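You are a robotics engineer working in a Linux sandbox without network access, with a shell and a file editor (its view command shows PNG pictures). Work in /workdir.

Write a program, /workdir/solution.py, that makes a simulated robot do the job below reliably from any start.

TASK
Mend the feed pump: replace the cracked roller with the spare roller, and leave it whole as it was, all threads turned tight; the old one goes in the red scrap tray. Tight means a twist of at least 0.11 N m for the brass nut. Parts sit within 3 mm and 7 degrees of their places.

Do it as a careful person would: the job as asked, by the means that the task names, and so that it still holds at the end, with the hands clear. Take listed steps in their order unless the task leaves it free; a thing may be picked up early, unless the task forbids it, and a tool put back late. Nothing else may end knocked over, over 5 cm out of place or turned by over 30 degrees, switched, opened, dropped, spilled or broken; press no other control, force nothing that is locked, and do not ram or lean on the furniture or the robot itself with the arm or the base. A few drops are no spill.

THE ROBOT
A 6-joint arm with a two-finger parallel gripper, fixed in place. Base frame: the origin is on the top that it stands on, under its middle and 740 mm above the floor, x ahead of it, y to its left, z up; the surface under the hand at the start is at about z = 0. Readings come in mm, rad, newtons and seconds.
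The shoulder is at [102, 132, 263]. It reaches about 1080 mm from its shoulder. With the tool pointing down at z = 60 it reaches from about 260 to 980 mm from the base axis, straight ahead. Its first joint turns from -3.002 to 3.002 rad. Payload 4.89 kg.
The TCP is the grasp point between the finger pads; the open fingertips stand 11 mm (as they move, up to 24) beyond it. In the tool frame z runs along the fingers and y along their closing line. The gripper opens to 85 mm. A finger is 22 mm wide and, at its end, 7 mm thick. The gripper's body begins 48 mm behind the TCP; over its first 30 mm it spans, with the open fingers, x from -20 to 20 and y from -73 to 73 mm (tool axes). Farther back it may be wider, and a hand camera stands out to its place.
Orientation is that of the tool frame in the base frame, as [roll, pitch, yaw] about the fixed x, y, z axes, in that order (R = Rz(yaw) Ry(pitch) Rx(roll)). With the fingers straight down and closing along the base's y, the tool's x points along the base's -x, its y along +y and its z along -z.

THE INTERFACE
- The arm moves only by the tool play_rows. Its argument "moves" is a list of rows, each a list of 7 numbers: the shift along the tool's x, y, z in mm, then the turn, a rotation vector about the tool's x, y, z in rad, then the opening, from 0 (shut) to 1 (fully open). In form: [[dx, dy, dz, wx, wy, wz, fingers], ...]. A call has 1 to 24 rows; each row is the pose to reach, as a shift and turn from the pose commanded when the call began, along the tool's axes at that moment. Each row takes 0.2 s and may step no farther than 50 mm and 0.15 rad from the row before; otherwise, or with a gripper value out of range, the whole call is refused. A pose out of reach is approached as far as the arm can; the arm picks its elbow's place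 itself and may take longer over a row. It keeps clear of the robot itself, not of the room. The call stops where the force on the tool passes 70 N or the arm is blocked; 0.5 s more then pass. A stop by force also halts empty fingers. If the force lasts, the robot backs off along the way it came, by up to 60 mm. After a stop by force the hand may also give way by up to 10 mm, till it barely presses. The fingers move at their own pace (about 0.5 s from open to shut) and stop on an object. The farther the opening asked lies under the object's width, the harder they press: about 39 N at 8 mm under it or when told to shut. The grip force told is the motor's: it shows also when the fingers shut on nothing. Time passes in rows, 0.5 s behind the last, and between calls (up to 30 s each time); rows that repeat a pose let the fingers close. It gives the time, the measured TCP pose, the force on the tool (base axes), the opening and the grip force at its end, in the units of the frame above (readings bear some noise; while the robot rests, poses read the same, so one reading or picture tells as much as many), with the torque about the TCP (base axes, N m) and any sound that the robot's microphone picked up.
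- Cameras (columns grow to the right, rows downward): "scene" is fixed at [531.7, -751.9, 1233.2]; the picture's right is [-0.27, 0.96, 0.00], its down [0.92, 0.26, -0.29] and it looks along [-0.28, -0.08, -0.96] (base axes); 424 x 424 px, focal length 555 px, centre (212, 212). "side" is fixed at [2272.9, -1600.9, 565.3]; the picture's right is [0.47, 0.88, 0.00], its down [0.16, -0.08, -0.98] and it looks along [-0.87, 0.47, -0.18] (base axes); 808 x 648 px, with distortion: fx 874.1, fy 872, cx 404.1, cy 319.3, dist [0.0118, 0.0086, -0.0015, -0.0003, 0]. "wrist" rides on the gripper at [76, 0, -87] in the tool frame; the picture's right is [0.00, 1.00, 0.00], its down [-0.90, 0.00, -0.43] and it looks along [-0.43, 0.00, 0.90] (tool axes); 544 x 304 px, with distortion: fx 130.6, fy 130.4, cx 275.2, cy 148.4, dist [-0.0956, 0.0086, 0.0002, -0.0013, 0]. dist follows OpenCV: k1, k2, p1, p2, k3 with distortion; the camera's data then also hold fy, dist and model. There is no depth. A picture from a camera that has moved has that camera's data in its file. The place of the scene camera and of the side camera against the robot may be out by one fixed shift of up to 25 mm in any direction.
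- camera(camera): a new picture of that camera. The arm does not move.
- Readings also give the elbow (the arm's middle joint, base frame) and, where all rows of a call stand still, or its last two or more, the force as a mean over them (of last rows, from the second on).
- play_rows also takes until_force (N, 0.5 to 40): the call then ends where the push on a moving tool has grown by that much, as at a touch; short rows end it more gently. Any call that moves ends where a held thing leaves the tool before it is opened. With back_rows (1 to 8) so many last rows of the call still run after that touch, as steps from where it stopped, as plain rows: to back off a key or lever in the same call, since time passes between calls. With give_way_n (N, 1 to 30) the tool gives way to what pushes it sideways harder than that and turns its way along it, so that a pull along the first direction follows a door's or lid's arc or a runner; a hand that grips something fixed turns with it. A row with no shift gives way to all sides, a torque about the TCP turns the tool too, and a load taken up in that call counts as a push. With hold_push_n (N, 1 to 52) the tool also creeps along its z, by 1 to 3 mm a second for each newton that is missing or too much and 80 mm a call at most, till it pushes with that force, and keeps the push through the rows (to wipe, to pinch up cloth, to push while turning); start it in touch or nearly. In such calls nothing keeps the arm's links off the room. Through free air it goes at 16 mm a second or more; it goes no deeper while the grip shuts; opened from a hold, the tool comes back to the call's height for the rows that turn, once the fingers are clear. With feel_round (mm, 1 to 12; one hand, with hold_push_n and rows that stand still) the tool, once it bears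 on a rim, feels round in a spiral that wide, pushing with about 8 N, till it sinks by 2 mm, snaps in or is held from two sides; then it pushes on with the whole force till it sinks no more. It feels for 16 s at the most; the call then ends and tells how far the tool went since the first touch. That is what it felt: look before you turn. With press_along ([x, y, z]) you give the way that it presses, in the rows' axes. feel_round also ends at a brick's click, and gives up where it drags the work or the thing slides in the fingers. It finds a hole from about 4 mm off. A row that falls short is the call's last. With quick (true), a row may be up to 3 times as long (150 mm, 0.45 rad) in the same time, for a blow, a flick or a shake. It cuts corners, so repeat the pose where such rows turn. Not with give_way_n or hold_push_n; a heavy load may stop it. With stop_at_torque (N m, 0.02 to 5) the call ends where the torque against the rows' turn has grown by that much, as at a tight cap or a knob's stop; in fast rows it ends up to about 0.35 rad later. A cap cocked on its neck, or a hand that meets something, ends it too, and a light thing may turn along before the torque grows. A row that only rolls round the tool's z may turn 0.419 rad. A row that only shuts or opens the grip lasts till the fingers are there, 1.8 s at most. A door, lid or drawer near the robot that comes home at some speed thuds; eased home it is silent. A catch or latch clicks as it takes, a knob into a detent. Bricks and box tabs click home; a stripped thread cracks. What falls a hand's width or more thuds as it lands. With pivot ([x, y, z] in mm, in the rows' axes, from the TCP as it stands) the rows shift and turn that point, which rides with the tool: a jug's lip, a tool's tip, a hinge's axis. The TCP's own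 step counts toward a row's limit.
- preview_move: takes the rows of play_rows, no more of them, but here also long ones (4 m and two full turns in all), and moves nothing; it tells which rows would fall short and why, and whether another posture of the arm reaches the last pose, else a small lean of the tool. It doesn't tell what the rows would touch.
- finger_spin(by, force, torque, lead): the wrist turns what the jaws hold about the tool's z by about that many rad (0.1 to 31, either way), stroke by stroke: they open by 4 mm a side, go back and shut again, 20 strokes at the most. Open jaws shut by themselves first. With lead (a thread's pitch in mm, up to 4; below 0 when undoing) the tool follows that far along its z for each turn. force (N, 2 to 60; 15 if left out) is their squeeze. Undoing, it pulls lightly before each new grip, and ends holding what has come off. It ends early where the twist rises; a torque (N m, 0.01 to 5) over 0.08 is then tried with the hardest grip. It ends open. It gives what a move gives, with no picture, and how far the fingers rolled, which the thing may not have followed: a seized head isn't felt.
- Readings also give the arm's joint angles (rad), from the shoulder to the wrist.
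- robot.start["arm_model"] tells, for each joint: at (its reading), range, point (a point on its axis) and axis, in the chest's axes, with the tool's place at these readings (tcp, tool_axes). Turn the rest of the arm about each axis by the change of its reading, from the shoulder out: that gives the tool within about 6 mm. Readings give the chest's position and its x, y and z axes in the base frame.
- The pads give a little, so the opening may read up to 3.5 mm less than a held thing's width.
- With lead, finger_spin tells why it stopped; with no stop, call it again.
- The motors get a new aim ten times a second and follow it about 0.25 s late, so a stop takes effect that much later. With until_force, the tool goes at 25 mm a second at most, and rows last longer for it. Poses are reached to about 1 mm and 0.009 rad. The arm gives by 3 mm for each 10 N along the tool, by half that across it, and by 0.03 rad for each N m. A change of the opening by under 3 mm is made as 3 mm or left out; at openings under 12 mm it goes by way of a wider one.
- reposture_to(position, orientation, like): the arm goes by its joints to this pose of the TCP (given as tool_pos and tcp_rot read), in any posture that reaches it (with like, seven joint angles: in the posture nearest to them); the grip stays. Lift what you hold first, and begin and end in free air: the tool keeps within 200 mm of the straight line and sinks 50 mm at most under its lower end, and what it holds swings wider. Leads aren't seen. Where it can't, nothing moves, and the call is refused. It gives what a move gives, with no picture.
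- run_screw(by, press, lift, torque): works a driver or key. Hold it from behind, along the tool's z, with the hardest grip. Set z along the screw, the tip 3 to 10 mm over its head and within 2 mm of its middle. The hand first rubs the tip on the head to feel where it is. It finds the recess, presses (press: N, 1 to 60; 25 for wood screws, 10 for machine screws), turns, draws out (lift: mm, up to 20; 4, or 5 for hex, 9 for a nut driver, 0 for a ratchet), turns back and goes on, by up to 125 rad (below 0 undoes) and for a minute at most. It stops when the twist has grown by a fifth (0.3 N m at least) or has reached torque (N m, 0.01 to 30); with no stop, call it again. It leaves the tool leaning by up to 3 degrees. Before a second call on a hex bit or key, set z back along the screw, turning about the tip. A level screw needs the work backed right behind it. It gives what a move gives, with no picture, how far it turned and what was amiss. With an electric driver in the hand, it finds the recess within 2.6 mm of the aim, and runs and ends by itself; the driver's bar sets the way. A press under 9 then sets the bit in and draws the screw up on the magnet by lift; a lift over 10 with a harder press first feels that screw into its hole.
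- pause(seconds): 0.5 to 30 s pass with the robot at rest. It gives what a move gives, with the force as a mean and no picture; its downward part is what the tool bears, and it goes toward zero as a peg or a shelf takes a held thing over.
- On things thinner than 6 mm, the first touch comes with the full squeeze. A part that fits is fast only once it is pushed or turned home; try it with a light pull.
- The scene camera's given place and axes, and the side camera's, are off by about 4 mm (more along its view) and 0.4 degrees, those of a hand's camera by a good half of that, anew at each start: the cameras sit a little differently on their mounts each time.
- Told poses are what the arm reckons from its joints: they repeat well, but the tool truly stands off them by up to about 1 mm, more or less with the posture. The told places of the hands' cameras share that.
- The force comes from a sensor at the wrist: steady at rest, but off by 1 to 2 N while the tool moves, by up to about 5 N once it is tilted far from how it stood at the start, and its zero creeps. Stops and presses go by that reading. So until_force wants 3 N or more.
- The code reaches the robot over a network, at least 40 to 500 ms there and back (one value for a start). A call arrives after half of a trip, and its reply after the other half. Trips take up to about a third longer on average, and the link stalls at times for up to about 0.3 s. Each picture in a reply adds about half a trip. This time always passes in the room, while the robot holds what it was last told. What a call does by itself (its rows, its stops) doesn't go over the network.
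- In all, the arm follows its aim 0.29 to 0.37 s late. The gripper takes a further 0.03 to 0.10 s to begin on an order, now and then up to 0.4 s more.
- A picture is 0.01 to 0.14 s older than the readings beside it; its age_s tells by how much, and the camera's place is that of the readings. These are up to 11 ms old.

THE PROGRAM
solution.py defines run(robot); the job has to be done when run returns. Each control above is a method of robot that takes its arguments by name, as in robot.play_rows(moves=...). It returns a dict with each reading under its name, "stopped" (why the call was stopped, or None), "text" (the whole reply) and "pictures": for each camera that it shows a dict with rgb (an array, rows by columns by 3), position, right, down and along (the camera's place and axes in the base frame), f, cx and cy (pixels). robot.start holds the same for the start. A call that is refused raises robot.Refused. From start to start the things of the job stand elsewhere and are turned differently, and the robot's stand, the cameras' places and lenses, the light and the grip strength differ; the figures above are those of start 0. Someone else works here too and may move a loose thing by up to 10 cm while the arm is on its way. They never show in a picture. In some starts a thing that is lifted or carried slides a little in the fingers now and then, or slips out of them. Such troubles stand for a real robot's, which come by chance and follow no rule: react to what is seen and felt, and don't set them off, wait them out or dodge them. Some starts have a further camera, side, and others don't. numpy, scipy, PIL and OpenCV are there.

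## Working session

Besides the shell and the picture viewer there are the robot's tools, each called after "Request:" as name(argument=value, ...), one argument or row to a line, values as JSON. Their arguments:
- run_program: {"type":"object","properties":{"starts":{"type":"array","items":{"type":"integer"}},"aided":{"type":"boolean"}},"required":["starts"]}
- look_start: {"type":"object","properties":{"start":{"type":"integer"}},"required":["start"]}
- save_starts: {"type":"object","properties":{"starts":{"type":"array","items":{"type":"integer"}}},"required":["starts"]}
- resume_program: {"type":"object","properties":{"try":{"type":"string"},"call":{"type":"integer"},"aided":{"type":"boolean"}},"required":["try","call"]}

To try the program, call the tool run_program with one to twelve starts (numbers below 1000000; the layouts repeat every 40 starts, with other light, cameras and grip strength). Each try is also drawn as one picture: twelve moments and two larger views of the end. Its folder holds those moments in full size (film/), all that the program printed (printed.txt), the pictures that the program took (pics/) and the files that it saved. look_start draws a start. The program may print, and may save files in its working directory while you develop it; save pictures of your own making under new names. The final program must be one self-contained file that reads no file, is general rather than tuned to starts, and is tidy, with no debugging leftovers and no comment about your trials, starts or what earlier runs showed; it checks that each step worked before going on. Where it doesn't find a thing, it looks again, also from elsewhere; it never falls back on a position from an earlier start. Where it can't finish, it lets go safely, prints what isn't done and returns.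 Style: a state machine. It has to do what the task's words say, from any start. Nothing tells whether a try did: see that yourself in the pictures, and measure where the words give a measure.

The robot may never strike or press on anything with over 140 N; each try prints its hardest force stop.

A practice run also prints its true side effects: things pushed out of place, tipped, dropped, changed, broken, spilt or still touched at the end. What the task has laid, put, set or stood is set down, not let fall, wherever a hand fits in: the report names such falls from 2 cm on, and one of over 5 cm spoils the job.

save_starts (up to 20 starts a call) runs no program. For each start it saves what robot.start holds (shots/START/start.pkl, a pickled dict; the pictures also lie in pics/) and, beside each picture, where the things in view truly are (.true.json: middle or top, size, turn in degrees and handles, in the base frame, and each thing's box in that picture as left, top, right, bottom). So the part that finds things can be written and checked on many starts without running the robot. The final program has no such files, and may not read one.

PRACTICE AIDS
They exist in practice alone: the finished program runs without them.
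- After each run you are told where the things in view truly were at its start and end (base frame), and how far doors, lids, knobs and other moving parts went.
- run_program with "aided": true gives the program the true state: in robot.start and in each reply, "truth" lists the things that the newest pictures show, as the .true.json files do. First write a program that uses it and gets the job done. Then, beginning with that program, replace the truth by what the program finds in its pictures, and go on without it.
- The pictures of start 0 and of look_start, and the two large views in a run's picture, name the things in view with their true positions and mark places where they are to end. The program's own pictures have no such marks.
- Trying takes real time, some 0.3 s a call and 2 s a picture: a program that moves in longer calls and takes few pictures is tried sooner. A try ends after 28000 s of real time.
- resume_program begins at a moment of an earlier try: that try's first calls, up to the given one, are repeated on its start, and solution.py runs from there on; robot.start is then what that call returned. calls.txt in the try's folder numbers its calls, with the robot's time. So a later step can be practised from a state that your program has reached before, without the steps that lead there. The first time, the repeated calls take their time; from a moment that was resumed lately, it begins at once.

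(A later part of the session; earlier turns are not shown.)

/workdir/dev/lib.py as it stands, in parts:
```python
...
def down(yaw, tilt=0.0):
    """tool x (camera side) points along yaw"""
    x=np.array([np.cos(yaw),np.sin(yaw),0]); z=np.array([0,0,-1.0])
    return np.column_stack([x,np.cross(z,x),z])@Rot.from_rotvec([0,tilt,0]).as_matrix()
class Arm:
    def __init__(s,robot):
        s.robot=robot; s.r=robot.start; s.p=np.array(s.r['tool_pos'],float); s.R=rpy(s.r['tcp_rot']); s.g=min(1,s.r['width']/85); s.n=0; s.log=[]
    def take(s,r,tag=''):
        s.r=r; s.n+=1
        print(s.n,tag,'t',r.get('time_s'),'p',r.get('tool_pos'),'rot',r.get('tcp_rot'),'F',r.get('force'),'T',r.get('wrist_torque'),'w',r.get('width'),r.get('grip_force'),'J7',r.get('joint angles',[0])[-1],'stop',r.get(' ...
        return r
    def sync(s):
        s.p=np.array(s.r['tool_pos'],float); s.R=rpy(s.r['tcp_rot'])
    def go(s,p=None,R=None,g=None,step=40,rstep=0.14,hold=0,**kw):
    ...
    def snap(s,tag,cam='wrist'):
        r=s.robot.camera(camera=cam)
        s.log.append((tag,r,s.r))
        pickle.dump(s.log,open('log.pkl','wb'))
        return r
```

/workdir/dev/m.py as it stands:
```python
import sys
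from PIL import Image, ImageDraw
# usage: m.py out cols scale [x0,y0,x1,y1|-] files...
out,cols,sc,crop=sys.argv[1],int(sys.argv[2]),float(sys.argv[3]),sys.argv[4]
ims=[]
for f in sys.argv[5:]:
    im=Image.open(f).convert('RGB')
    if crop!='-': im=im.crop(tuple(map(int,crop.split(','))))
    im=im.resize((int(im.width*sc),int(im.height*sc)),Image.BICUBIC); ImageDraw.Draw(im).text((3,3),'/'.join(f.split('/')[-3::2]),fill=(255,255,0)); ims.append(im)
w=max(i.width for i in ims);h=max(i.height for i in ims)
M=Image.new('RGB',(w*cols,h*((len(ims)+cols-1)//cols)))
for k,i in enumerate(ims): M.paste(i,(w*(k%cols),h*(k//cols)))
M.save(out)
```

View /tmp/a.png

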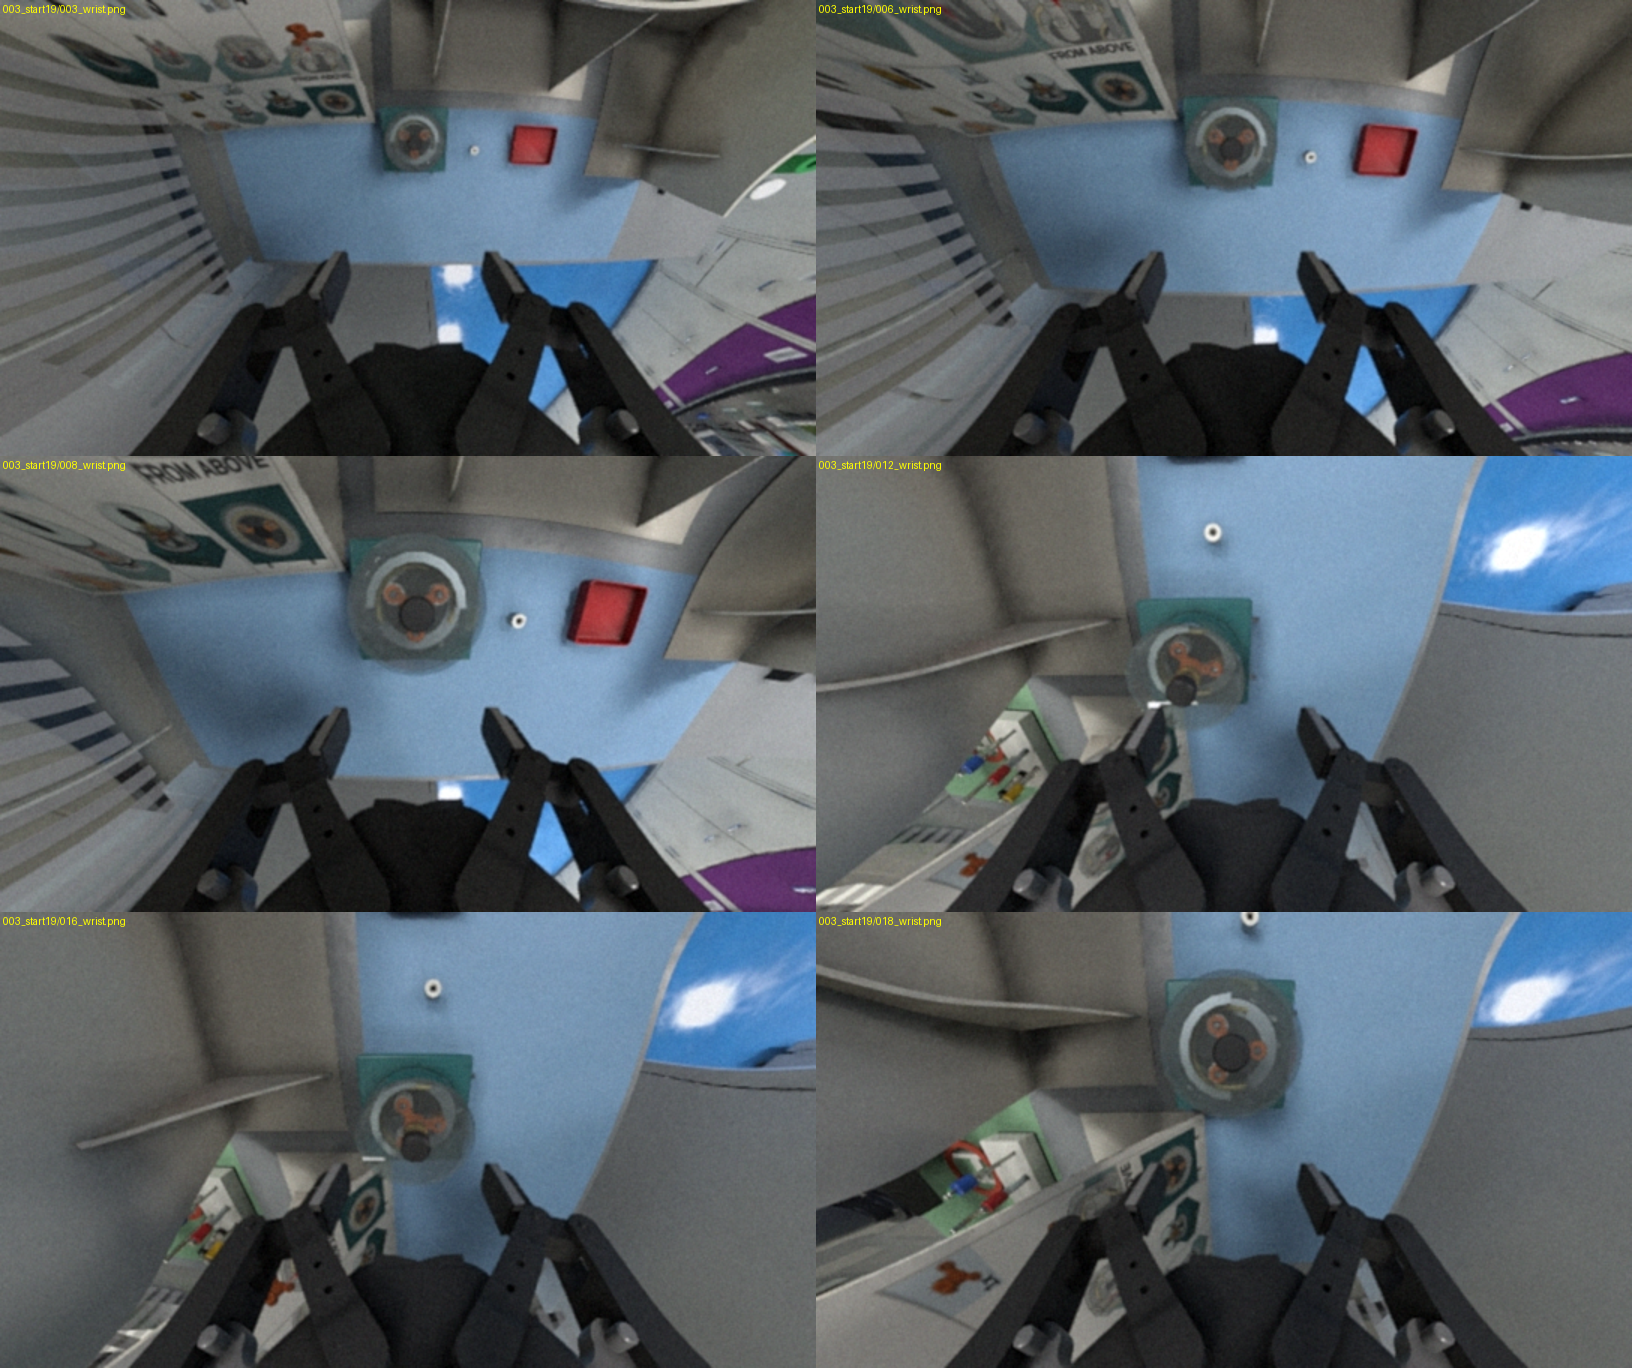

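```bash
cd /workdir; cat > dev/cam.py <<'E'
import numpy as np, cv2, pickle, json
from scipy.spatial.transform import Rotation as Rot
def proj(p,X):
    X=np.atleast_2d(np.asarray(X,float))-np.array(p['position'])
    x=X@np.array(p['right']);y=X@np.array(p['down']);z=X@np.array(p['along'])
    x=x/z;y=y/z
    k1,k2,p1,p2,k3=p.get('dist',[0]*5)
    r2=x*x+y*y;g=1+k1*r2+k2*r2*r2+k3*r2**3
    xd=x*g+2*p1*x*y+p2*(r2+2*x*x);yd=y*g+p1*(r2+2*y*y)+2*p2*x*y
    return np.column_stack([p['f']*xd+p['cx'],p.get('fy',p['f'])*yd+p['cy']])
def draw(im,p,pts,sc,col,off=0.5):
    pts=np.array(pts,float)
    P=np.vstack([np.linspace(a,b,12) for a,b in zip(pts[:-1],pts[1:])])
    u=(proj(p,P)+off)*sc-0.5
    cv2.polylines(im,[np.round(u*8).astype(np.int32)],False,col,1,cv2.LINE_AA,3)
def ortho(p,c,yaw,z,half,res):
    """top view of the plane z; picture right = local x, up = local y"""
    n=int(2*half/res); g=(np.arange(n)+.5)*res-half
    X,Y=np.meshgrid(g,-g)
    W=np.column_stack([c[0]+np.cos(yaw)*X.ravel()-np.sin(yaw)*Y.ravel(),c[1]+np.sin(yaw)*X.ravel()+np.cos(yaw)*Y.ravel(),np.full(n*n,z)])
    u=proj(p,W).astype(np.float32).reshape(n,n,2)
    return cv2.remap(p['rgb'],u[...,0],u[...,1],cv2.INTER_CUBIC)
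E
cat > /tmp/o.py <<'E'
import sys;sys.path.insert(0,'dev')
from cam import *
import glob
ims=[]
for s in (12,28,35,17):
    d=pickle.load(open(f'shots/{s}/start.pkl','rb'));p=d['pictures']['scene']
    T={}
    for f in glob.glob(f'shots/{s}/pics/*.true.json'): T.update({x['name']:x for x in json.load(open(f))['things']})
    im=cv2.resize(p['rgb'],None,fx=1.5,fy=1.5,interpolation=cv2.INTER_CUBIC)
    for n,t in T.items():
        if 'leaflet' in n:
            W=lambda q:np.array([*t['centre'][:2],0])+Rot.from_euler('z',t['yaw'],degrees=True).apply(q)
            draw(im,p,W([[-210,-96,0],[210,-96,0],[210,38,265],[-210,38,265],[-210,-96,0]]),1.5,(255,0,0))
            draw(im,p,W([[-210,96,0],[210,96,0]]),1.5,(255,255,0))
    ims.append(im)
cv2.imwrite('/tmp/a.png',np.vstack([np.hstack(ims[:2]),np.hstack(ims[2:])])[...,::-1])
E
python3 /tmp/o.py
```

```text
(no output)
```

View /tmp/a.png

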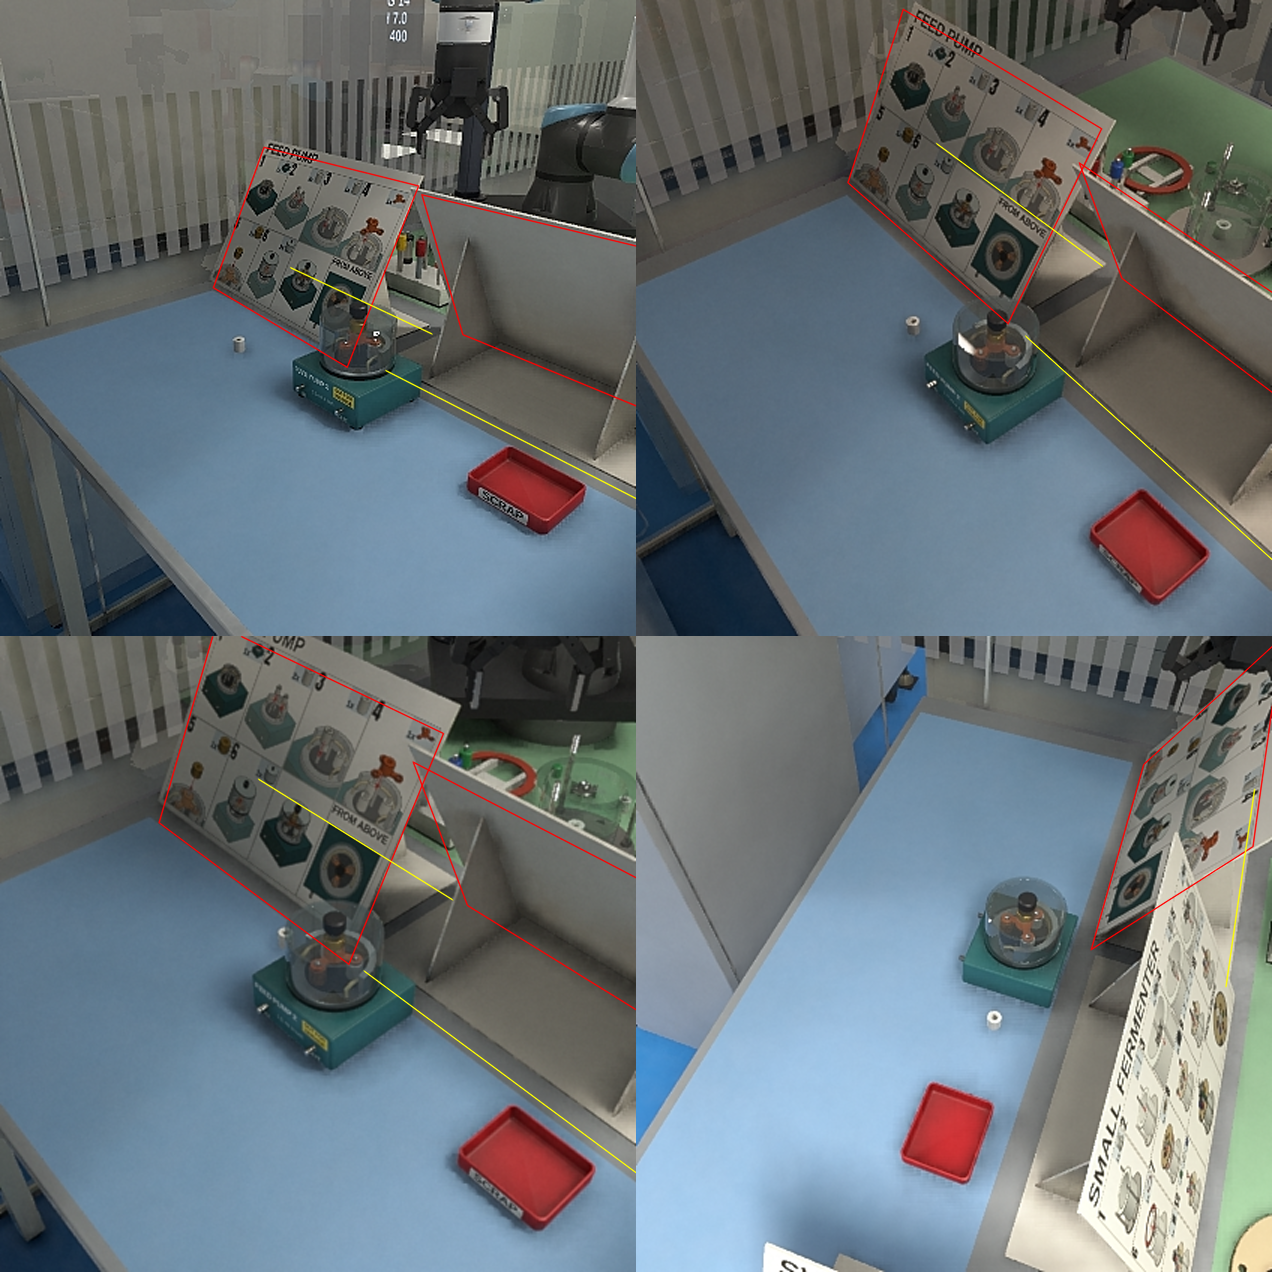

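```bash
cd /workdir; cat > dev/e2.py <<'E'
def run(robot):
    A=Arm(robot)
    T={x['name']:x for x in robot.start['truth']}
    c=np.array(T['pump cover']['centre']); c[2]=0; yaw=np.radians(T['pump cover']['yaw'])
    W=lambda x,y,z: c+Rot.from_euler('z',yaw).apply([x,y,z])
    def tr(r):
        print('   TRUTH',[(x['name'],x.get('centre'),x['yaw'],x.get('tilt')) for x in r['truth'] if x['name'] in ('pump cover','brass nut','roller retainer','cracked roller','feed pump')])
    R0=down(yaw+np.pi/2)
    A.go([A.p[0],A.p[1],380])
    A.go(W(0,0,380),R0,g=50/85)
    A.go(W(0,0,185)); A.snap('knob')
    A.go(W(0,0,153),step=10,until_force=8); A.snap('knob2')
    A.go(g=0,hold=2); A.snap('knob held')
    A.go(W(0,0,158),step=1,hold=2)
    A.go(W(0,0,170),step=3,hold=2)
    A.go(W(0,0,235),step=20,hold=2); tr(A.snap('cover up'))
    A.go(W(-140,-100,235),step=20)
    A.go(W(-140,-100,110),step=20); A.snap('cover low')
    A.go(W(-140,-100,90),step=2,until_force=4)
    A.go(g=50/85,hold=2); A.go(W(-140,-100,130)); tr(A.snap('cover down'))
    A.go(W(-140,-100,180)); A.go(W(0,-76,180)); A.snap('top')
    A.go(W(0,-76,120)); A.snap('top low')
    A.go(W(0,-76,160)); A.go(W(0,0,160),g=40/85); A.snap('nut')
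    A.go(W(0,0,130),step=10,until_force=8); A.snap('nut2')
    A.go(g=0,hold=3); A.snap('nut held')
    r=A.take(robot.finger_spin(by=-3.0,force=30,lead=-1.0),'spin'); print(r['text']); tr(A.snap('spun'))
E
cat dev/lib.py dev/e2.py > solution.py
```

```text
(no output)
```

Request:
run_program(
  starts=[19],
  aided=true,
)

```text
start 19: the program ran to its end; ended at 73 s after 33 calls; force stops 0; side effects: none; picture: runs/004_start19/film.png
truly, at the start (base frame, mm): spare roller middle [248.0, -780.0, 10.0], turned -24.0 degrees; pump roller middle [135.0, -749.0, 77.0], turned 0.0 degrees; pump roller middle [95.0, -749.0, 77.0], turned 0.0 degrees; roller retainer middle [115.0, -766.0, 95.0], turned 0.0 degrees; brass nut middle [115.0, -760.0, 110.0], turned 0.0 degrees; pump cover middle [115.0, -760.0, 98.0], turned 0.0 degrees; cracked roller middle [115.0, -783.0, 77.0], turned 0.0 degrees; red scrap tray inside top [385.0, -765.0, 4.0], turned 0.0 degrees; fermenter leaflet middle [280.0, -564.0, 133.0], turned 180.0 degrees; head plate middle [415.0, -345.0, 16.0], turned 180.0 degrees; thumb nut middle [347.0, -200.0, 8.0], turned 180.0 degrees; fermenter vessel middle [105.0, -300.0, 68.0], turned -180.0 degrees; rotor leaflet middle [646.0, -620.0, 133.0], turned 90.0 degrees; impeller middle [165.0, -172.0, 9.0], turned 180.0 degrees
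truly, at the end (base frame, mm): spare roller middle [248.0, -780.0, 10.0], turned -24.0 degrees; pump roller middle [135.0, -749.0, 77.0], turned 0.0 degrees; pump roller middle [95.0, -749.0, 77.0], turned 0.0 degrees; roller retainer middle [115.0, -766.0, 95.0], turned 0.0 degrees; brass nut middle [115.0, -760.0, 111.0], turned 172.0 degrees; pump cover middle [-26.0, -860.0, 43.0], turned 0.0 degrees; cracked roller middle [115.0, -783.0, 77.0], turned 0.0 degrees; red scrap tray inside top [385.0, -765.0, 4.0], turned 0.0 degrees; feed pump middle [115.0, -766.0, 57.0], turned 0.0 degrees; fermenter leaflet middle [280.0, -564.0, 133.0], turned 180.0 degrees; scrap tray middle [385.0, -765.0, 11.0], turned 0.0 degrees; pump leaflet middle [-180.0, -626.0, 133.0], turned 0.0 degrees; air sparger middle [-24.0, -415.0, 71.0], turned 180.0 degrees; acidity probe middle [-71.0, -414.0, 61.0], turned 180.0 degrees; oxygen probe middle [-119.0, -414.0, 61.0], turned 180.0 degrees; harvest tube middle [-47.0, -366.0, 63.0], turned -180.0 degrees
24.0 43.8 J7 -0.251 stop stopped in row 9: the force on the tool changed by as much as was asked; the commanded pose now lies on the row's line, as far along as the tool got []
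12 go t 28.0 p [-25.1, -860.5, 98.7] rot [-3.142, 0.0, 1.569] F [-0.1, 0.0, 0.0] T [0.01, -0.01, 0.01] w 49.5 0.0 J7 -0.251 stop None []
13 go t 29.1 p [-25.0, -859.0, 130.3] rot [3.142, 0.002, 1.569] F [-0.3, 0.1, 0.2] T [-0.03, -0.06, -0.03] w 49.5 0.1 J7 -0.253 stop None []
   TRUTH [('roller retainer', [115.0, -766.0, 95.0], 0.0, 0), ('brass nut', [115.0, -760.0, 110.0], 0.0, 0), ('pump cover', [-26.0, -860.0, 43.0], 0.0, 0), ('cracked roller', [115.0, -783.0, 77.0], 0.0, 0), ('feed pump', [115.0, -766.0, 57.0], 0.0, 0)]
14 go t 30.9 p [-25.2, -859.8, 179.5] rot [3.142, 0.0, 1.569] F [-0.4, 0.2, 0.0] T [0.01, -0.1, -0.03] w 49.5 0.1 J7 -0.253 stop None []
15 go t 32.8 p [115.3, -835.4, 179.7] rot [-3.14, 0.002, 1.569] F [-0.5, -0.2, -0.3] T [0.01, -0.09, 0.0] w 49.5 0.1 J7 -0.093 stop None []
16 go t 34.5 p [114.9, -835.4, 119.6] rot [3.142, 0.0, 1.569] F [-0.2, -0.2, -0.2] T [0.03, -0.05, -0.01] w 50.0 0.1 J7 -0.093 stop None []
17 go t 36.0 p [114.9, -835.1, 159.3] rot [3.142, 0.002, 1.569] F [-0.6, -0.1, 0.0] T [0.02, -0.08, -0.02] w 49.5 0.1 J7 -0.093 stop None []
18 go t 37.3 p [114.2, -758.7, 159.3] rot [3.142, 0.003, 1.569] F [-0.3, -0.3, -0.2] T [0.04, -0.07, -0.01] w 39.5 0.1 J7 -0.105 stop None []
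19 go t 39.8 p [115.0, -758.9, 129.1] rot [3.142, 0.0, 1.569] F [-0.1, 0.0, 0.7] T [0.02, -0.03, 0.0] w 39.5 0.1 J7 -0.103 stop None []
20 go t 42.1 p [115.3, -759.0, 129.5] rot [3.14, 0.002, 1.569] F [1.3, -0.4, 1.2] T [0.03, -0.11, 0.02] w 22.0 43.8 J7 -0.103 stop None []
21 spin t 72.0 p [115.2, -760.2, 130.0] rot [-3.14, 0.0, 2.465] F [-0.6, -0.2, 0.4] T [0.04, -0.09, -0.02] w 32.8 0.0 J7 -0.997 stop None []
time_s: 72.0
tool_pos: [115.2, -760.2, 130.0]
tcp_rot: [-3.14, 0.0, 2.465]
force: [-0.6, -0.2, 0.4]
mean force: [-0.46, -0.04, 0.09]
wrist_torque: [0.04, -0.09, -0.02]
width: 32.8
grip_force: 0.0
joint angles: [-1.674, 0.801, 0.0, 1.265, 2.07, 1.571, -0.997]
elbow: [35.1, -303.9, 559.0]
chest position: [0.2, -0.2, 262.9]
chest axes: [[1.0, 0.0, 0.0], [0.0, 1.0, 0.0], [0.0, 0.0, 1.0]]
fingers rolled: -3.002
strokes: 4
   TRUTH [('roller retainer', [115.0, -766.0, 95.0], 0.0, 0), ('brass nut', [115.0, -760.0, 111.0], 172.0, 0), ('pump cover', [-26.0, -860.0, 43.0], 0.0, 0), ('cracked roller', [115.0, -783.0, 77.0], 0.0, 0), ('feed pump', [115.0, -766.0, 57.0], 0.0, 0)]
```

```bash
cd /workdir; head -14 runs/004_start19/printed.txt | cut -c1-170; P=runs/004_start19/pics; ls $P/*wrist.png; python3 dev/m.py /tmp/a.png 4 2 165,20,385,260 $(ls $P/*wrist.png | tail -12)
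```

```text
1 go t 1.2 p [395.8, -383.2, 380.1] rot [-3.138, 0.002, -3.14] F [-0.6, -0.3, -0.9] T [0.04, -0.09, -0.02] w 85.2 0.1 J7 -1.119 stop None []
2 go t 4.5 p [114.3, -760.3, 379.7] rot [-3.14, -0.002, 1.567] F [0.0, -0.1, -0.6] T [0.04, 0.03, 0.0] w 50.5 0.1 J7 -0.101 stop None []
3 go t 6.3 p [114.7, -760.4, 185.1] rot [-3.14, -0.002, 1.569] F [0.0, 0.0, 0.6] T [0.02, -0.01, 0.0] w 50.5 0.2 J7 -0.101 stop None []
4 go t 9.0 p [115.0, -760.1, 153.4] rot [-3.14, -0.002, 1.569] F [-0.2, 0.1, 0.2] T [-0.02, -0.03, -0.01] w 50.5 0.1 J7 -0.101 stop None []
5 go t 11.1 p [115.6, -760.2, 153.7] rot [-3.142, -0.002, 1.569] F [0.6, 0.2, 1.0] T [-0.02, -0.04, -0.02] w 24.0 43.9 J7 -0.101 stop None []
6 go t 13.8 p [115.6, -760.2, 153.7] rot [-3.142, -0.002, 1.569] F [2.2, 0.8, -8.6] T [-0.08, -0.05, 0.0] w 24.0 43.8 J7 -0.101 stop None []
7 go t 15.9 p [114.4, -760.1, 170.4] rot [-3.142, -0.002, 1.569] F [-0.6, 0.0, -1.9] T [0.0, -0.09, -0.01] w 24.0 44.0 J7 -0.103 stop None []
8 go t 18.0 p [114.5, -759.7, 235.2] rot [-3.142, -0.002, 1.569] F [0.1, 0.2, -1.7] T [-0.01, -0.02, -0.02] w 24.0 44.0 J7 -0.103 stop None []
   TRUTH [('roller retainer', [115.0, -766.0, 95.0], 0.0, 0), ('brass nut', [115.0, -760.0, 110.0], 0.0, 0), ('pump cover', [114.0, -759.0, 180.0], 0.0, 0), ('cracked rol
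9 go t 21.1 p [-25.5, -860.5, 235.7] rot [-3.142, -0.002, 1.569] F [0.1, 0.4, -1.0] T [-0.06, 0.0, 0.01] w 24.0 43.6 J7 -0.253 stop None []
10 go t 23.3 p [-25.3, -860.2, 110.6] rot [-3.142, 0.0, 1.569] F [0.0, 0.2, -0.5] T [-0.02, 0.02, 0.01] w 24.0 43.7 J7 -0.251 stop None []
11 go t 26.3 p [-25.1, -860.5, 98.8] rot [-3.142, 0.0, 1.569] F [0.1, 0.2, 0.4] T [-0.08, 0.02, 0.01] w 24.0 43.8 J7 -0.251 stop stopped in row 9: the force on the tool c
12 go t 28.0 p [-25.1, -860.5, 98.7] rot [-3.142, 0.0, 1.569] F [-0.1, 0.0, 0.0] T [0.01, -0.01, 0.01] w 49.5 0.0 J7 -0.251 stop None []
13 go t 29.1 p [-25.0, -859.0, 130.3] rot [3.142, 0.002, 1.569] F [-0.3, 0.1, 0.2] T [-0.03, -0.06, -0.03] w 49.5 0.1 J7 -0.253 stop None []
runs/004_start19/pics/000_wrist.png
runs/004_start19/pics/005_wrist.png
runs/004_start19/pics/007_wrist.png
runs/004_start19/pics/009_wrist.png
runs/004_start19/pics/015_wrist.png
runs/004_start19/pics/019_wrist.png
runs/004_start19/pics/024_wrist.png
runs/004_start19/pics/027_wrist.png
runs/004_start19/pics/030_wrist.png
runs/004_start19/pics/033_wrist.png
runs/004_start19/pics/036_wrist.png
runs/004_start19/pics/038_wrist.png
runs/004_start19/pics/041_wrist.png
```

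View /tmp/a.png

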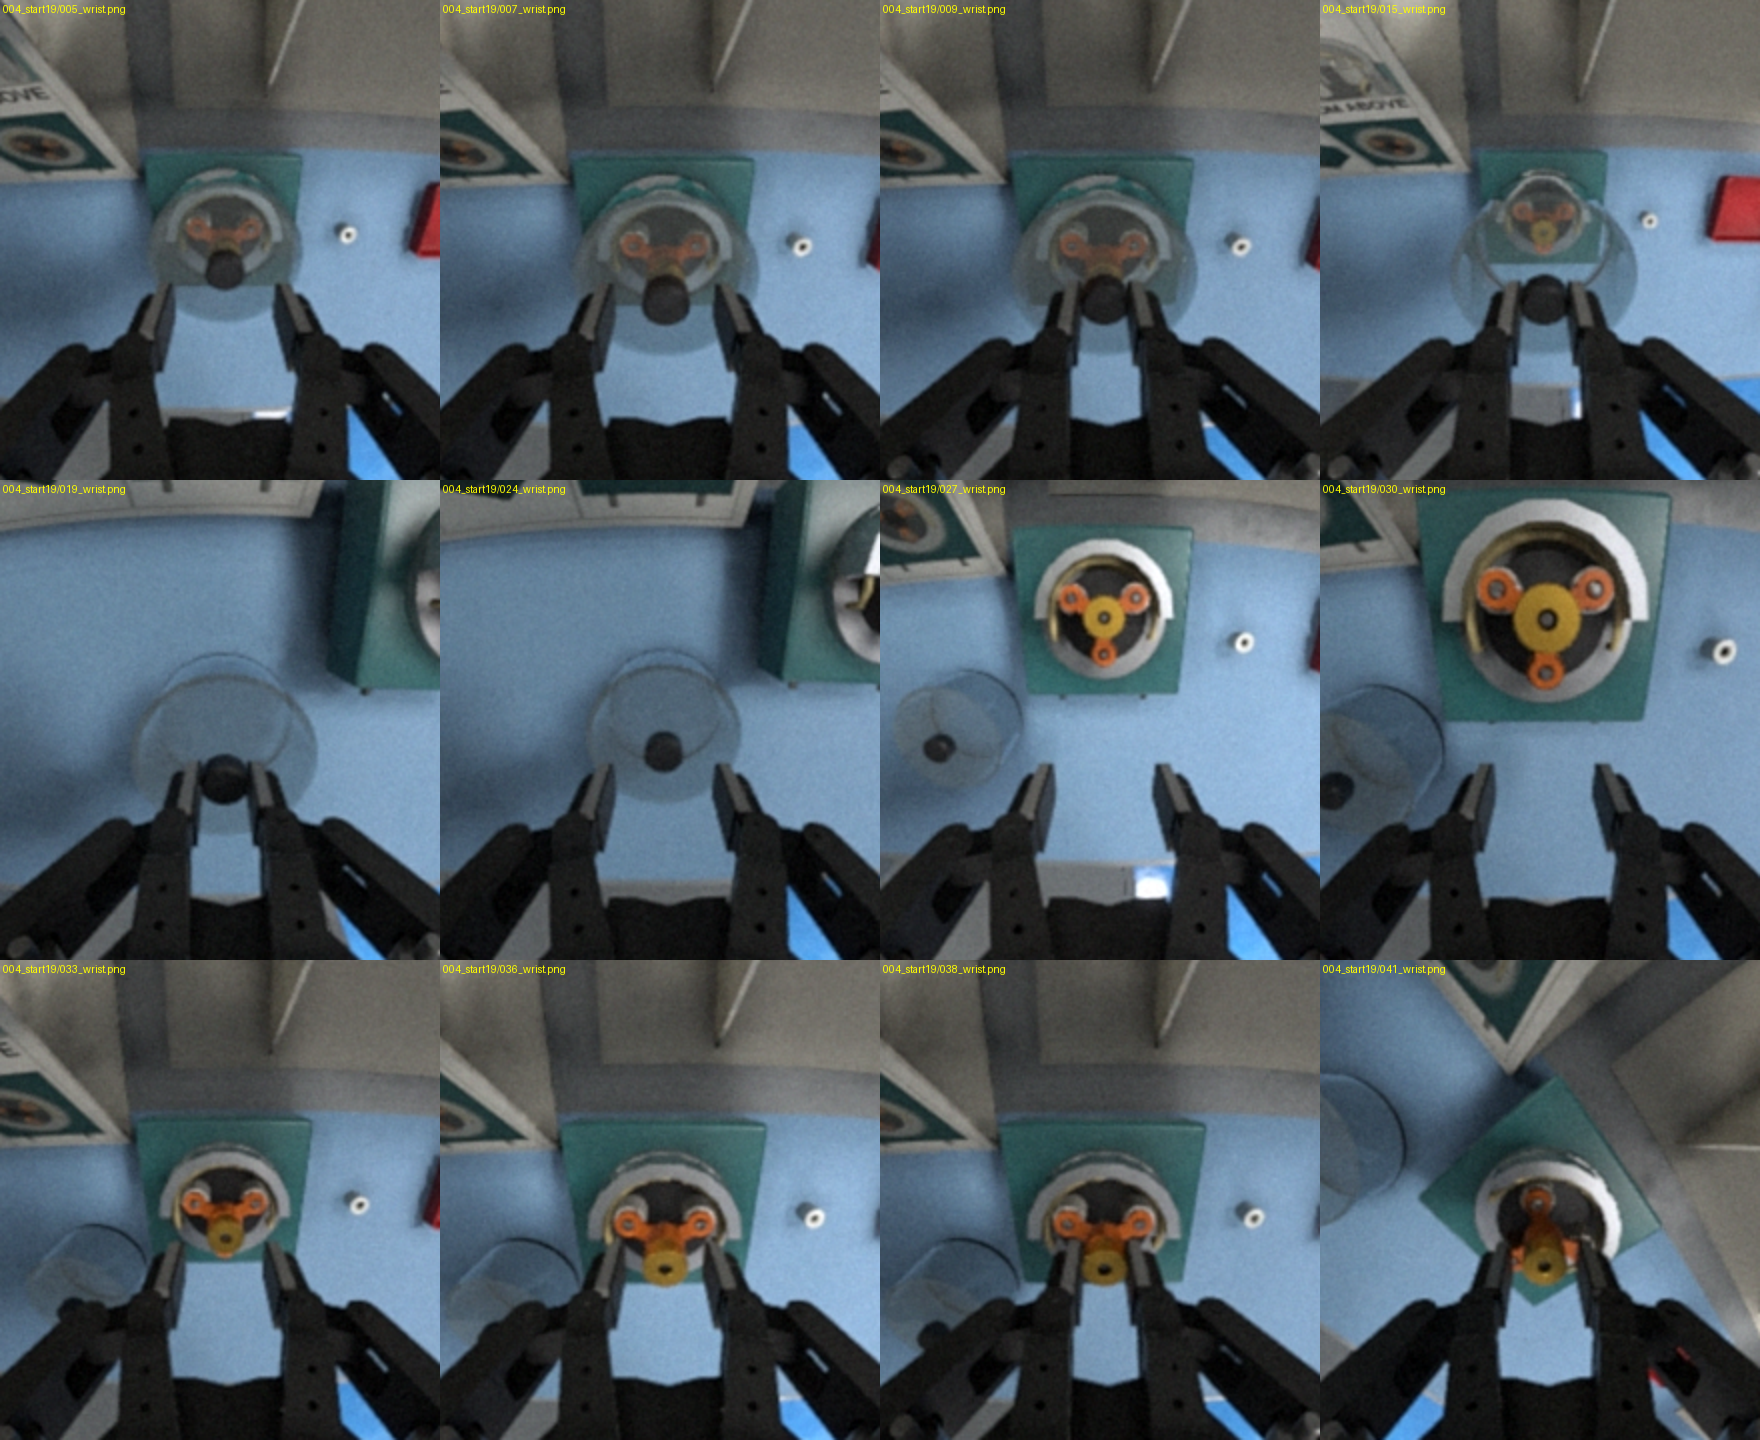

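```bash
cd /workdir; cat >> dev/lib.py <<'E'
def tr(r,names=('pump cover','brass nut','roller retainer','cracked roller','spare roller')):
    print('   TRUTH',[(x['name'][:7],x.get('centre'),x['yaw'],x.get('tilt')) for x in r['truth'] if x['name'] in names])
E
cat > dev/e3.py <<'E'
def run(robot):
    A=Arm(robot)
    c=np.array([115,-760,0.]); yaw=0
    W=lambda x,y,z: c+Rot.from_euler('z',yaw).apply([x,y,z])
    R0=down(yaw+np.pi/2)
    r=A.take(robot.finger_spin(by=-31.0,force=30,lead=-1.5),'spin'); print(r['text'][r['text'].find('chest axes'):]); tr(A.snap('spun'))
E
sed -i 's/s.r=robot.start;/s.r=robot.start if "tool_pos" in robot.start else robot.pause(seconds=0.5);/' dev/lib.py
cat dev/lib.py dev/e3.py > solution.py
```

```text
(no output)
```

Request:
resume_program(
  try="004_start19",
  call=32,
  aided=true,
)

```text
start 19: the program ran to its end; ended at 136 s after 2 calls; force stops 0; side effects: none; picture: runs/005_start19/film.png
truly, at the start (base frame, mm): spare roller middle [248.0, -780.0, 10.0], turned -24.0 degrees; pump roller middle [135.0, -749.0, 77.0], turned 0.0 degrees; pump roller middle [95.0, -749.0, 77.0], turned 0.0 degrees; roller retainer middle [115.0, -766.0, 95.0], turned 0.0 degrees; brass nut middle [115.0, -760.0, 110.0], turned 0.0 degrees; pump cover middle [115.0, -760.0, 98.0], turned 0.0 degrees; cracked roller middle [115.0, -783.0, 77.0], turned 0.0 degrees; red scrap tray inside top [385.0, -765.0, 4.0], turned 0.0 degrees; fermenter leaflet middle [280.0, -564.0, 133.0], turned 180.0 degrees; head plate middle [415.0, -345.0, 16.0], turned 180.0 degrees; thumb nut middle [347.0, -200.0, 8.0], turned 180.0 degrees; fermenter vessel middle [105.0, -300.0, 68.0], turned -180.0 degrees; rotor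 leaflet middle [646.0, -620.0, 133.0], turned 90.0 degrees; impeller middle [165.0, -172.0, 9.0], turned 180.0 degrees
truly, at the end (base frame, mm): spare roller middle [248.0, -780.0, 10.0], turned -24.0 degrees; pump roller middle [135.0, -749.0, 77.0], turned 0.0 degrees; pump roller middle [95.0, -749.0, 77.0], turned 0.0 degrees; roller retainer middle [115.0, -766.0, 95.0], turned 0.0 degrees; brass nut middle [115.0, -760.0, 113.0], turned -97.0 degrees; pump cover middle [-26.0, -860.0, 43.0], turned 0.0 degrees; cracked roller middle [115.0, -783.0, 77.0], turned 0.0 degrees; red scrap tray inside top [385.0, -765.0, 4.0], turned 0.0 degrees; feed pump middle [115.0, -766.0, 57.0], turned 0.0 degrees; fermenter leaflet middle [280.0, -564.0, 133.0], turned 180.0 degrees; scrap tray middle [385.0, -765.0, 11.0], turned 0.0 degrees; pump leaflet middle [-180.0, -626.0, 133.0], turned 0.0 degrees; air sparger middle [-24.0, -415.0, 71.0], turned 180.0 degrees; acidity probe middle [-71.0, -414.0, 61.0], turned 180.0 degrees; oxygen probe middle [-119.0, -414.0, 61.0], turned 180.0 degrees; harvest tube middle [-47.0, -366.0, 63.0], turned -180.0 degrees
1 spin t 135.1 p [115.2, -760.2, 133.4] rot [-3.131, 0.01, -2.259] F [-0.3, -0.1, 0.0] T [0.01, -0.08, 0.0] w 32.8 0.1 J7 -2.562 stop None []
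chest axes: [[1.0, 0.0, 0.0], [0.0, 1.0, 0.0], [0.0, 0.0, 1.0]]
fingers rolled: -14.137
strokes: 6
   TRUTH [('spare r', [248.0, -780.0, 10.0], -24.0, 0), ('roller ', [115.0, -766.0, 95.0], 0.0, 0), ('brass n', [115.0, -760.0, 113.0], -97.0, 0), ('pump co', [-26.0, -860.0, 43.0], 0.0, 0), ('cracked', [115.0, -783.0, 77.0], 0.0, 0)]
```

```bash
cd /workdir; cat >> dev/lib.py <<'E'
def roll(A,ang,dz=0,g=None,hold=1,**kw):
    g=A.g if g is None else g
    n=int(np.ceil(abs(ang)/0.41))
    rows=[[0,0,dz*k/n,0,0,ang*k/n,g] for k in list(range(1,n+1))+[n]*hold]
    r=A.take(A.robot.play_rows(moves=[[float(v) for v in x] for x in rows],**kw),'roll')
    A.g=g
    if r['stopped']: A.sync()
    else: A.p=A.p+A.R[:,2]*dz; A.R=A.R@Rot.from_rotvec([0,0,ang]).as_matrix()
    return r
E
cat > dev/e3.py <<'E'
def run(robot):
    A=Arm(robot)
    c=np.array([115,-760,0.]); yaw=0
    W=lambda x,y,z: c+Rot.from_euler('z',yaw).apply([x,y,z])
    R0=down(yaw+np.pi/2)
    y=np.arctan2(A.R[1,0],A.R[0,0])
    A.go(W(0,0,133),down(y))
    for d in (0.3,0.6,0.9,0.6,0.3,0): A.go(W(d,0,133))
    for d in (0.3,0.6,0): A.go(W(0,d,133),hold=2)
    for k in range(9):
        roll(A,2.8-A.r['joint angles'][-1],g=31/85)
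        A.go(g=0)
        roll(A,-5.6,dz=-0.9)
        p=A.p.copy()
        r=A.go(p+[0,0,2.5],hold=2); print('mean',r.get('mean force')); tr(r)
        if r['force'][2]>-2.5: break
        A.go(p); A.go(g=31/85)
    A.snap('off')
E
cat dev/lib.py dev/e3.py > solution.py
```

```text
(no output)
```

Request:
resume_program(
  try="005_start19",
  call=33,
  aided=true,
)

```text
start 19: the program ran to its end; ended at 197 s after 33 calls; force stops 0; side effects: fp nut is still touched; picture: runs/006_start19/film.png
truly, at the start (base frame, mm): spare roller middle [248.0, -780.0, 10.0], turned -24.0 degrees; pump roller middle [135.0, -749.0, 77.0], turned 0.0 degrees; pump roller middle [95.0, -749.0, 77.0], turned 0.0 degrees; roller retainer middle [115.0, -766.0, 95.0], turned 0.0 degrees; brass nut middle [115.0, -760.0, 110.0], turned 0.0 degrees; pump cover middle [115.0, -760.0, 98.0], turned 0.0 degrees; cracked roller middle [115.0, -783.0, 77.0], turned 0.0 degrees; red scrap tray inside top [385.0, -765.0, 4.0], turned 0.0 degrees; fermenter leaflet middle [280.0, -564.0, 133.0], turned 180.0 degrees; head plate middle [415.0, -345.0, 16.0], turned 180.0 degrees; thumb nut middle [347.0, -200.0, 8.0], turned 180.0 degrees; fermenter vessel middle [105.0, -300.0, 68.0], turned -180.0 degrees; rotor leaflet middle [646.0, -620.0, 133.0], turned 90.0 degrees; impeller middle [165.0, -172.0, 9.0], turned 180.0 degrees
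truly, at the end (base frame, mm): spare roller middle [248.0, -780.0, 10.0], turned -24.0 degrees; pump roller middle [135.0, -749.0, 77.0], turned 0.0 degrees; pump roller middle [95.0, -749.0, 77.0], turned 0.0 degrees; roller retainer middle [115.0, -766.0, 95.0], turned 0.0 degrees; brass nut middle [115.0, -760.0, 118.0], turned 105.0 degrees; pump cover middle [-26.0, -860.0, 43.0], turned 0.0 degrees; cracked roller middle [115.0, -783.0, 77.0], turned 0.0 degrees; red scrap tray inside top [385.0, -765.0, 4.0], turned 0.0 degrees; feed pump middle [115.0, -766.0, 57.0], turned 0.0 degrees; fermenter leaflet middle [280.0, -564.0, 133.0], turned 180.0 degrees; scrap tray middle [385.0, -765.0, 11.0], turned 0.0 degrees; pump leaflet middle [-180.0, -626.0, 133.0], turned 0.0 degrees; air sparger middle [-24.0, -415.0, 71.0], turned 180.0 degrees; acidity probe middle [-71.0, -414.0, 61.0], turned 180.0 degrees; oxygen probe middle [-119.0, -414.0, 61.0], turned 180.0 degrees; harvest tube middle [-47.0, -366.0, 63.0], turned -180.0 degrees
an [-0.16, -0.8, -4.17]
   TRUTH [('spare r', [248.0, -780.0, 10.0], -24.0, 0), ('roller ', [115.0, -766.0, 95.0], 0.0, 0), ('brass n', [115.0, -760.0, 115.0], -175.0, 0), ('pump co', [-26.0, -860.0, 43.0], 0.0, 0), ('cracked', [115.0, -783.0, 77.0], 0.0, 0)]
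21 go t 171.4 p [115.5, -760.4, 134.8] rot [-3.138, -0.003, -2.014] F [-0.4, 0.8, 0.6] T [0.05, -0.09, 0.02] w 22.0 43.9 J7 -2.803 stop None []
22 go t 172.8 p [115.5, -760.4, 134.8] rot [-3.138, -0.003, -2.014] F [-0.4, 0.1, 0.2] T [0.01, -0.09, 0.0] w 30.8 0.1 J7 -2.803 stop None []
23 roll t 176.6 p [115.2, -760.4, 134.6] rot [-3.14, 0.0, -1.341] F [-0.3, 0.0, 0.5] T [-0.02, -0.07, 0.0] w 30.8 0.0 J7 2.806 stop None []
24 go t 177.9 p [115.6, -760.3, 134.7] rot [-3.138, -0.002, -1.339] F [1.6, 0.0, 1.0] T [0.03, -0.11, 0.02] w 21.5 43.9 J7 2.805 stop None []
25 roll t 181.8 p [115.3, -760.2, 135.9] rot [-3.14, -0.002, -2.021] F [-0.1, -0.3, 0.7] T [0.01, -0.03, 0.01] w 21.5 44.2 J7 -2.796 stop None []
26 go t 183.2 p [115.3, -760.2, 135.9] rot [-3.138, -0.002, -2.021] F [-0.3, -0.5, -5.8] T [-0.07, -0.09, 0.01] w 21.5 43.9 J7 -2.796 stop None []
mean [-0.24, -0.75, -4.49]
   TRUTH [('spare r', [248.0, -780.0, 10.0], -24.0, 0), ('roller ', [115.0, -766.0, 95.0], 0.0, 0), ('brass n', [115.0, -760.0, 115.0], 144.0, 0), ('pump co', [-26.0, -860.0, 43.0], 0.0, 0), ('cracked', [115.0, -783.0, 77.0], 0.0, 0)]
27 go t 184.3 p [115.3, -760.2, 135.9] rot [-3.138, -0.002, -2.021] F [-0.3, 1.2, 0.5] T [-0.07, -0.12, 0.01] w 21.5 43.5 J7 -2.796 stop None []
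28 go t 185.6 p [115.3, -760.2, 135.9] rot [-3.138, -0.002, -2.021] F [-0.3, 0.3, 0.3] T [-0.06, -0.05, -0.01] w 31.2 0.0 J7 -2.796 stop None []
29 roll t 189.4 p [115.1, -760.3, 135.7] rot [-3.14, 0.0, -1.332] F [-0.5, 0.1, 0.3] T [0.0, -0.1, 0.01] w 31.5 0.1 J7 2.798 stop None []
30 go t 190.7 p [115.4, -760.3, 135.9] rot [-3.14, 0.0, -1.33] F [0.6, 0.6, 1.1] T [0.01, -0.11, -0.01] w 21.5 43.7 J7 2.796 stop None []
31 roll t 194.6 p [115.4, -760.3, 136.3] rot [-3.138, -0.002, -2.019] F [-0.2, -0.1, 0.3] T [0.02, -0.02, -0.01] w 21.5 43.7 J7 -2.798 stop None []
32 go t 196.0 p [115.5, -760.2, 138.4] rot [-3.14, -0.002, -2.021] F [-0.5, 0.4, 0.0] T [-0.06, -0.06, 0.0] w 21.5 43.3 J7 -2.796 stop None []
mean [-0.43, 0.25, 0.05]
   TRUTH [('spare r', [248.0, -780.0, 10.0], -24.0, 0), ('roller ', [115.0, -766.0, 95.0], 0.0, 0), ('brass n', [115.0, -760.0, 118.0], 105.0, 0), ('pump co', [-26.0, -860.0, 43.0], 0.0, 0), ('cracked', [115.0, -783.0, 77.0], 0.0, 0)]
```

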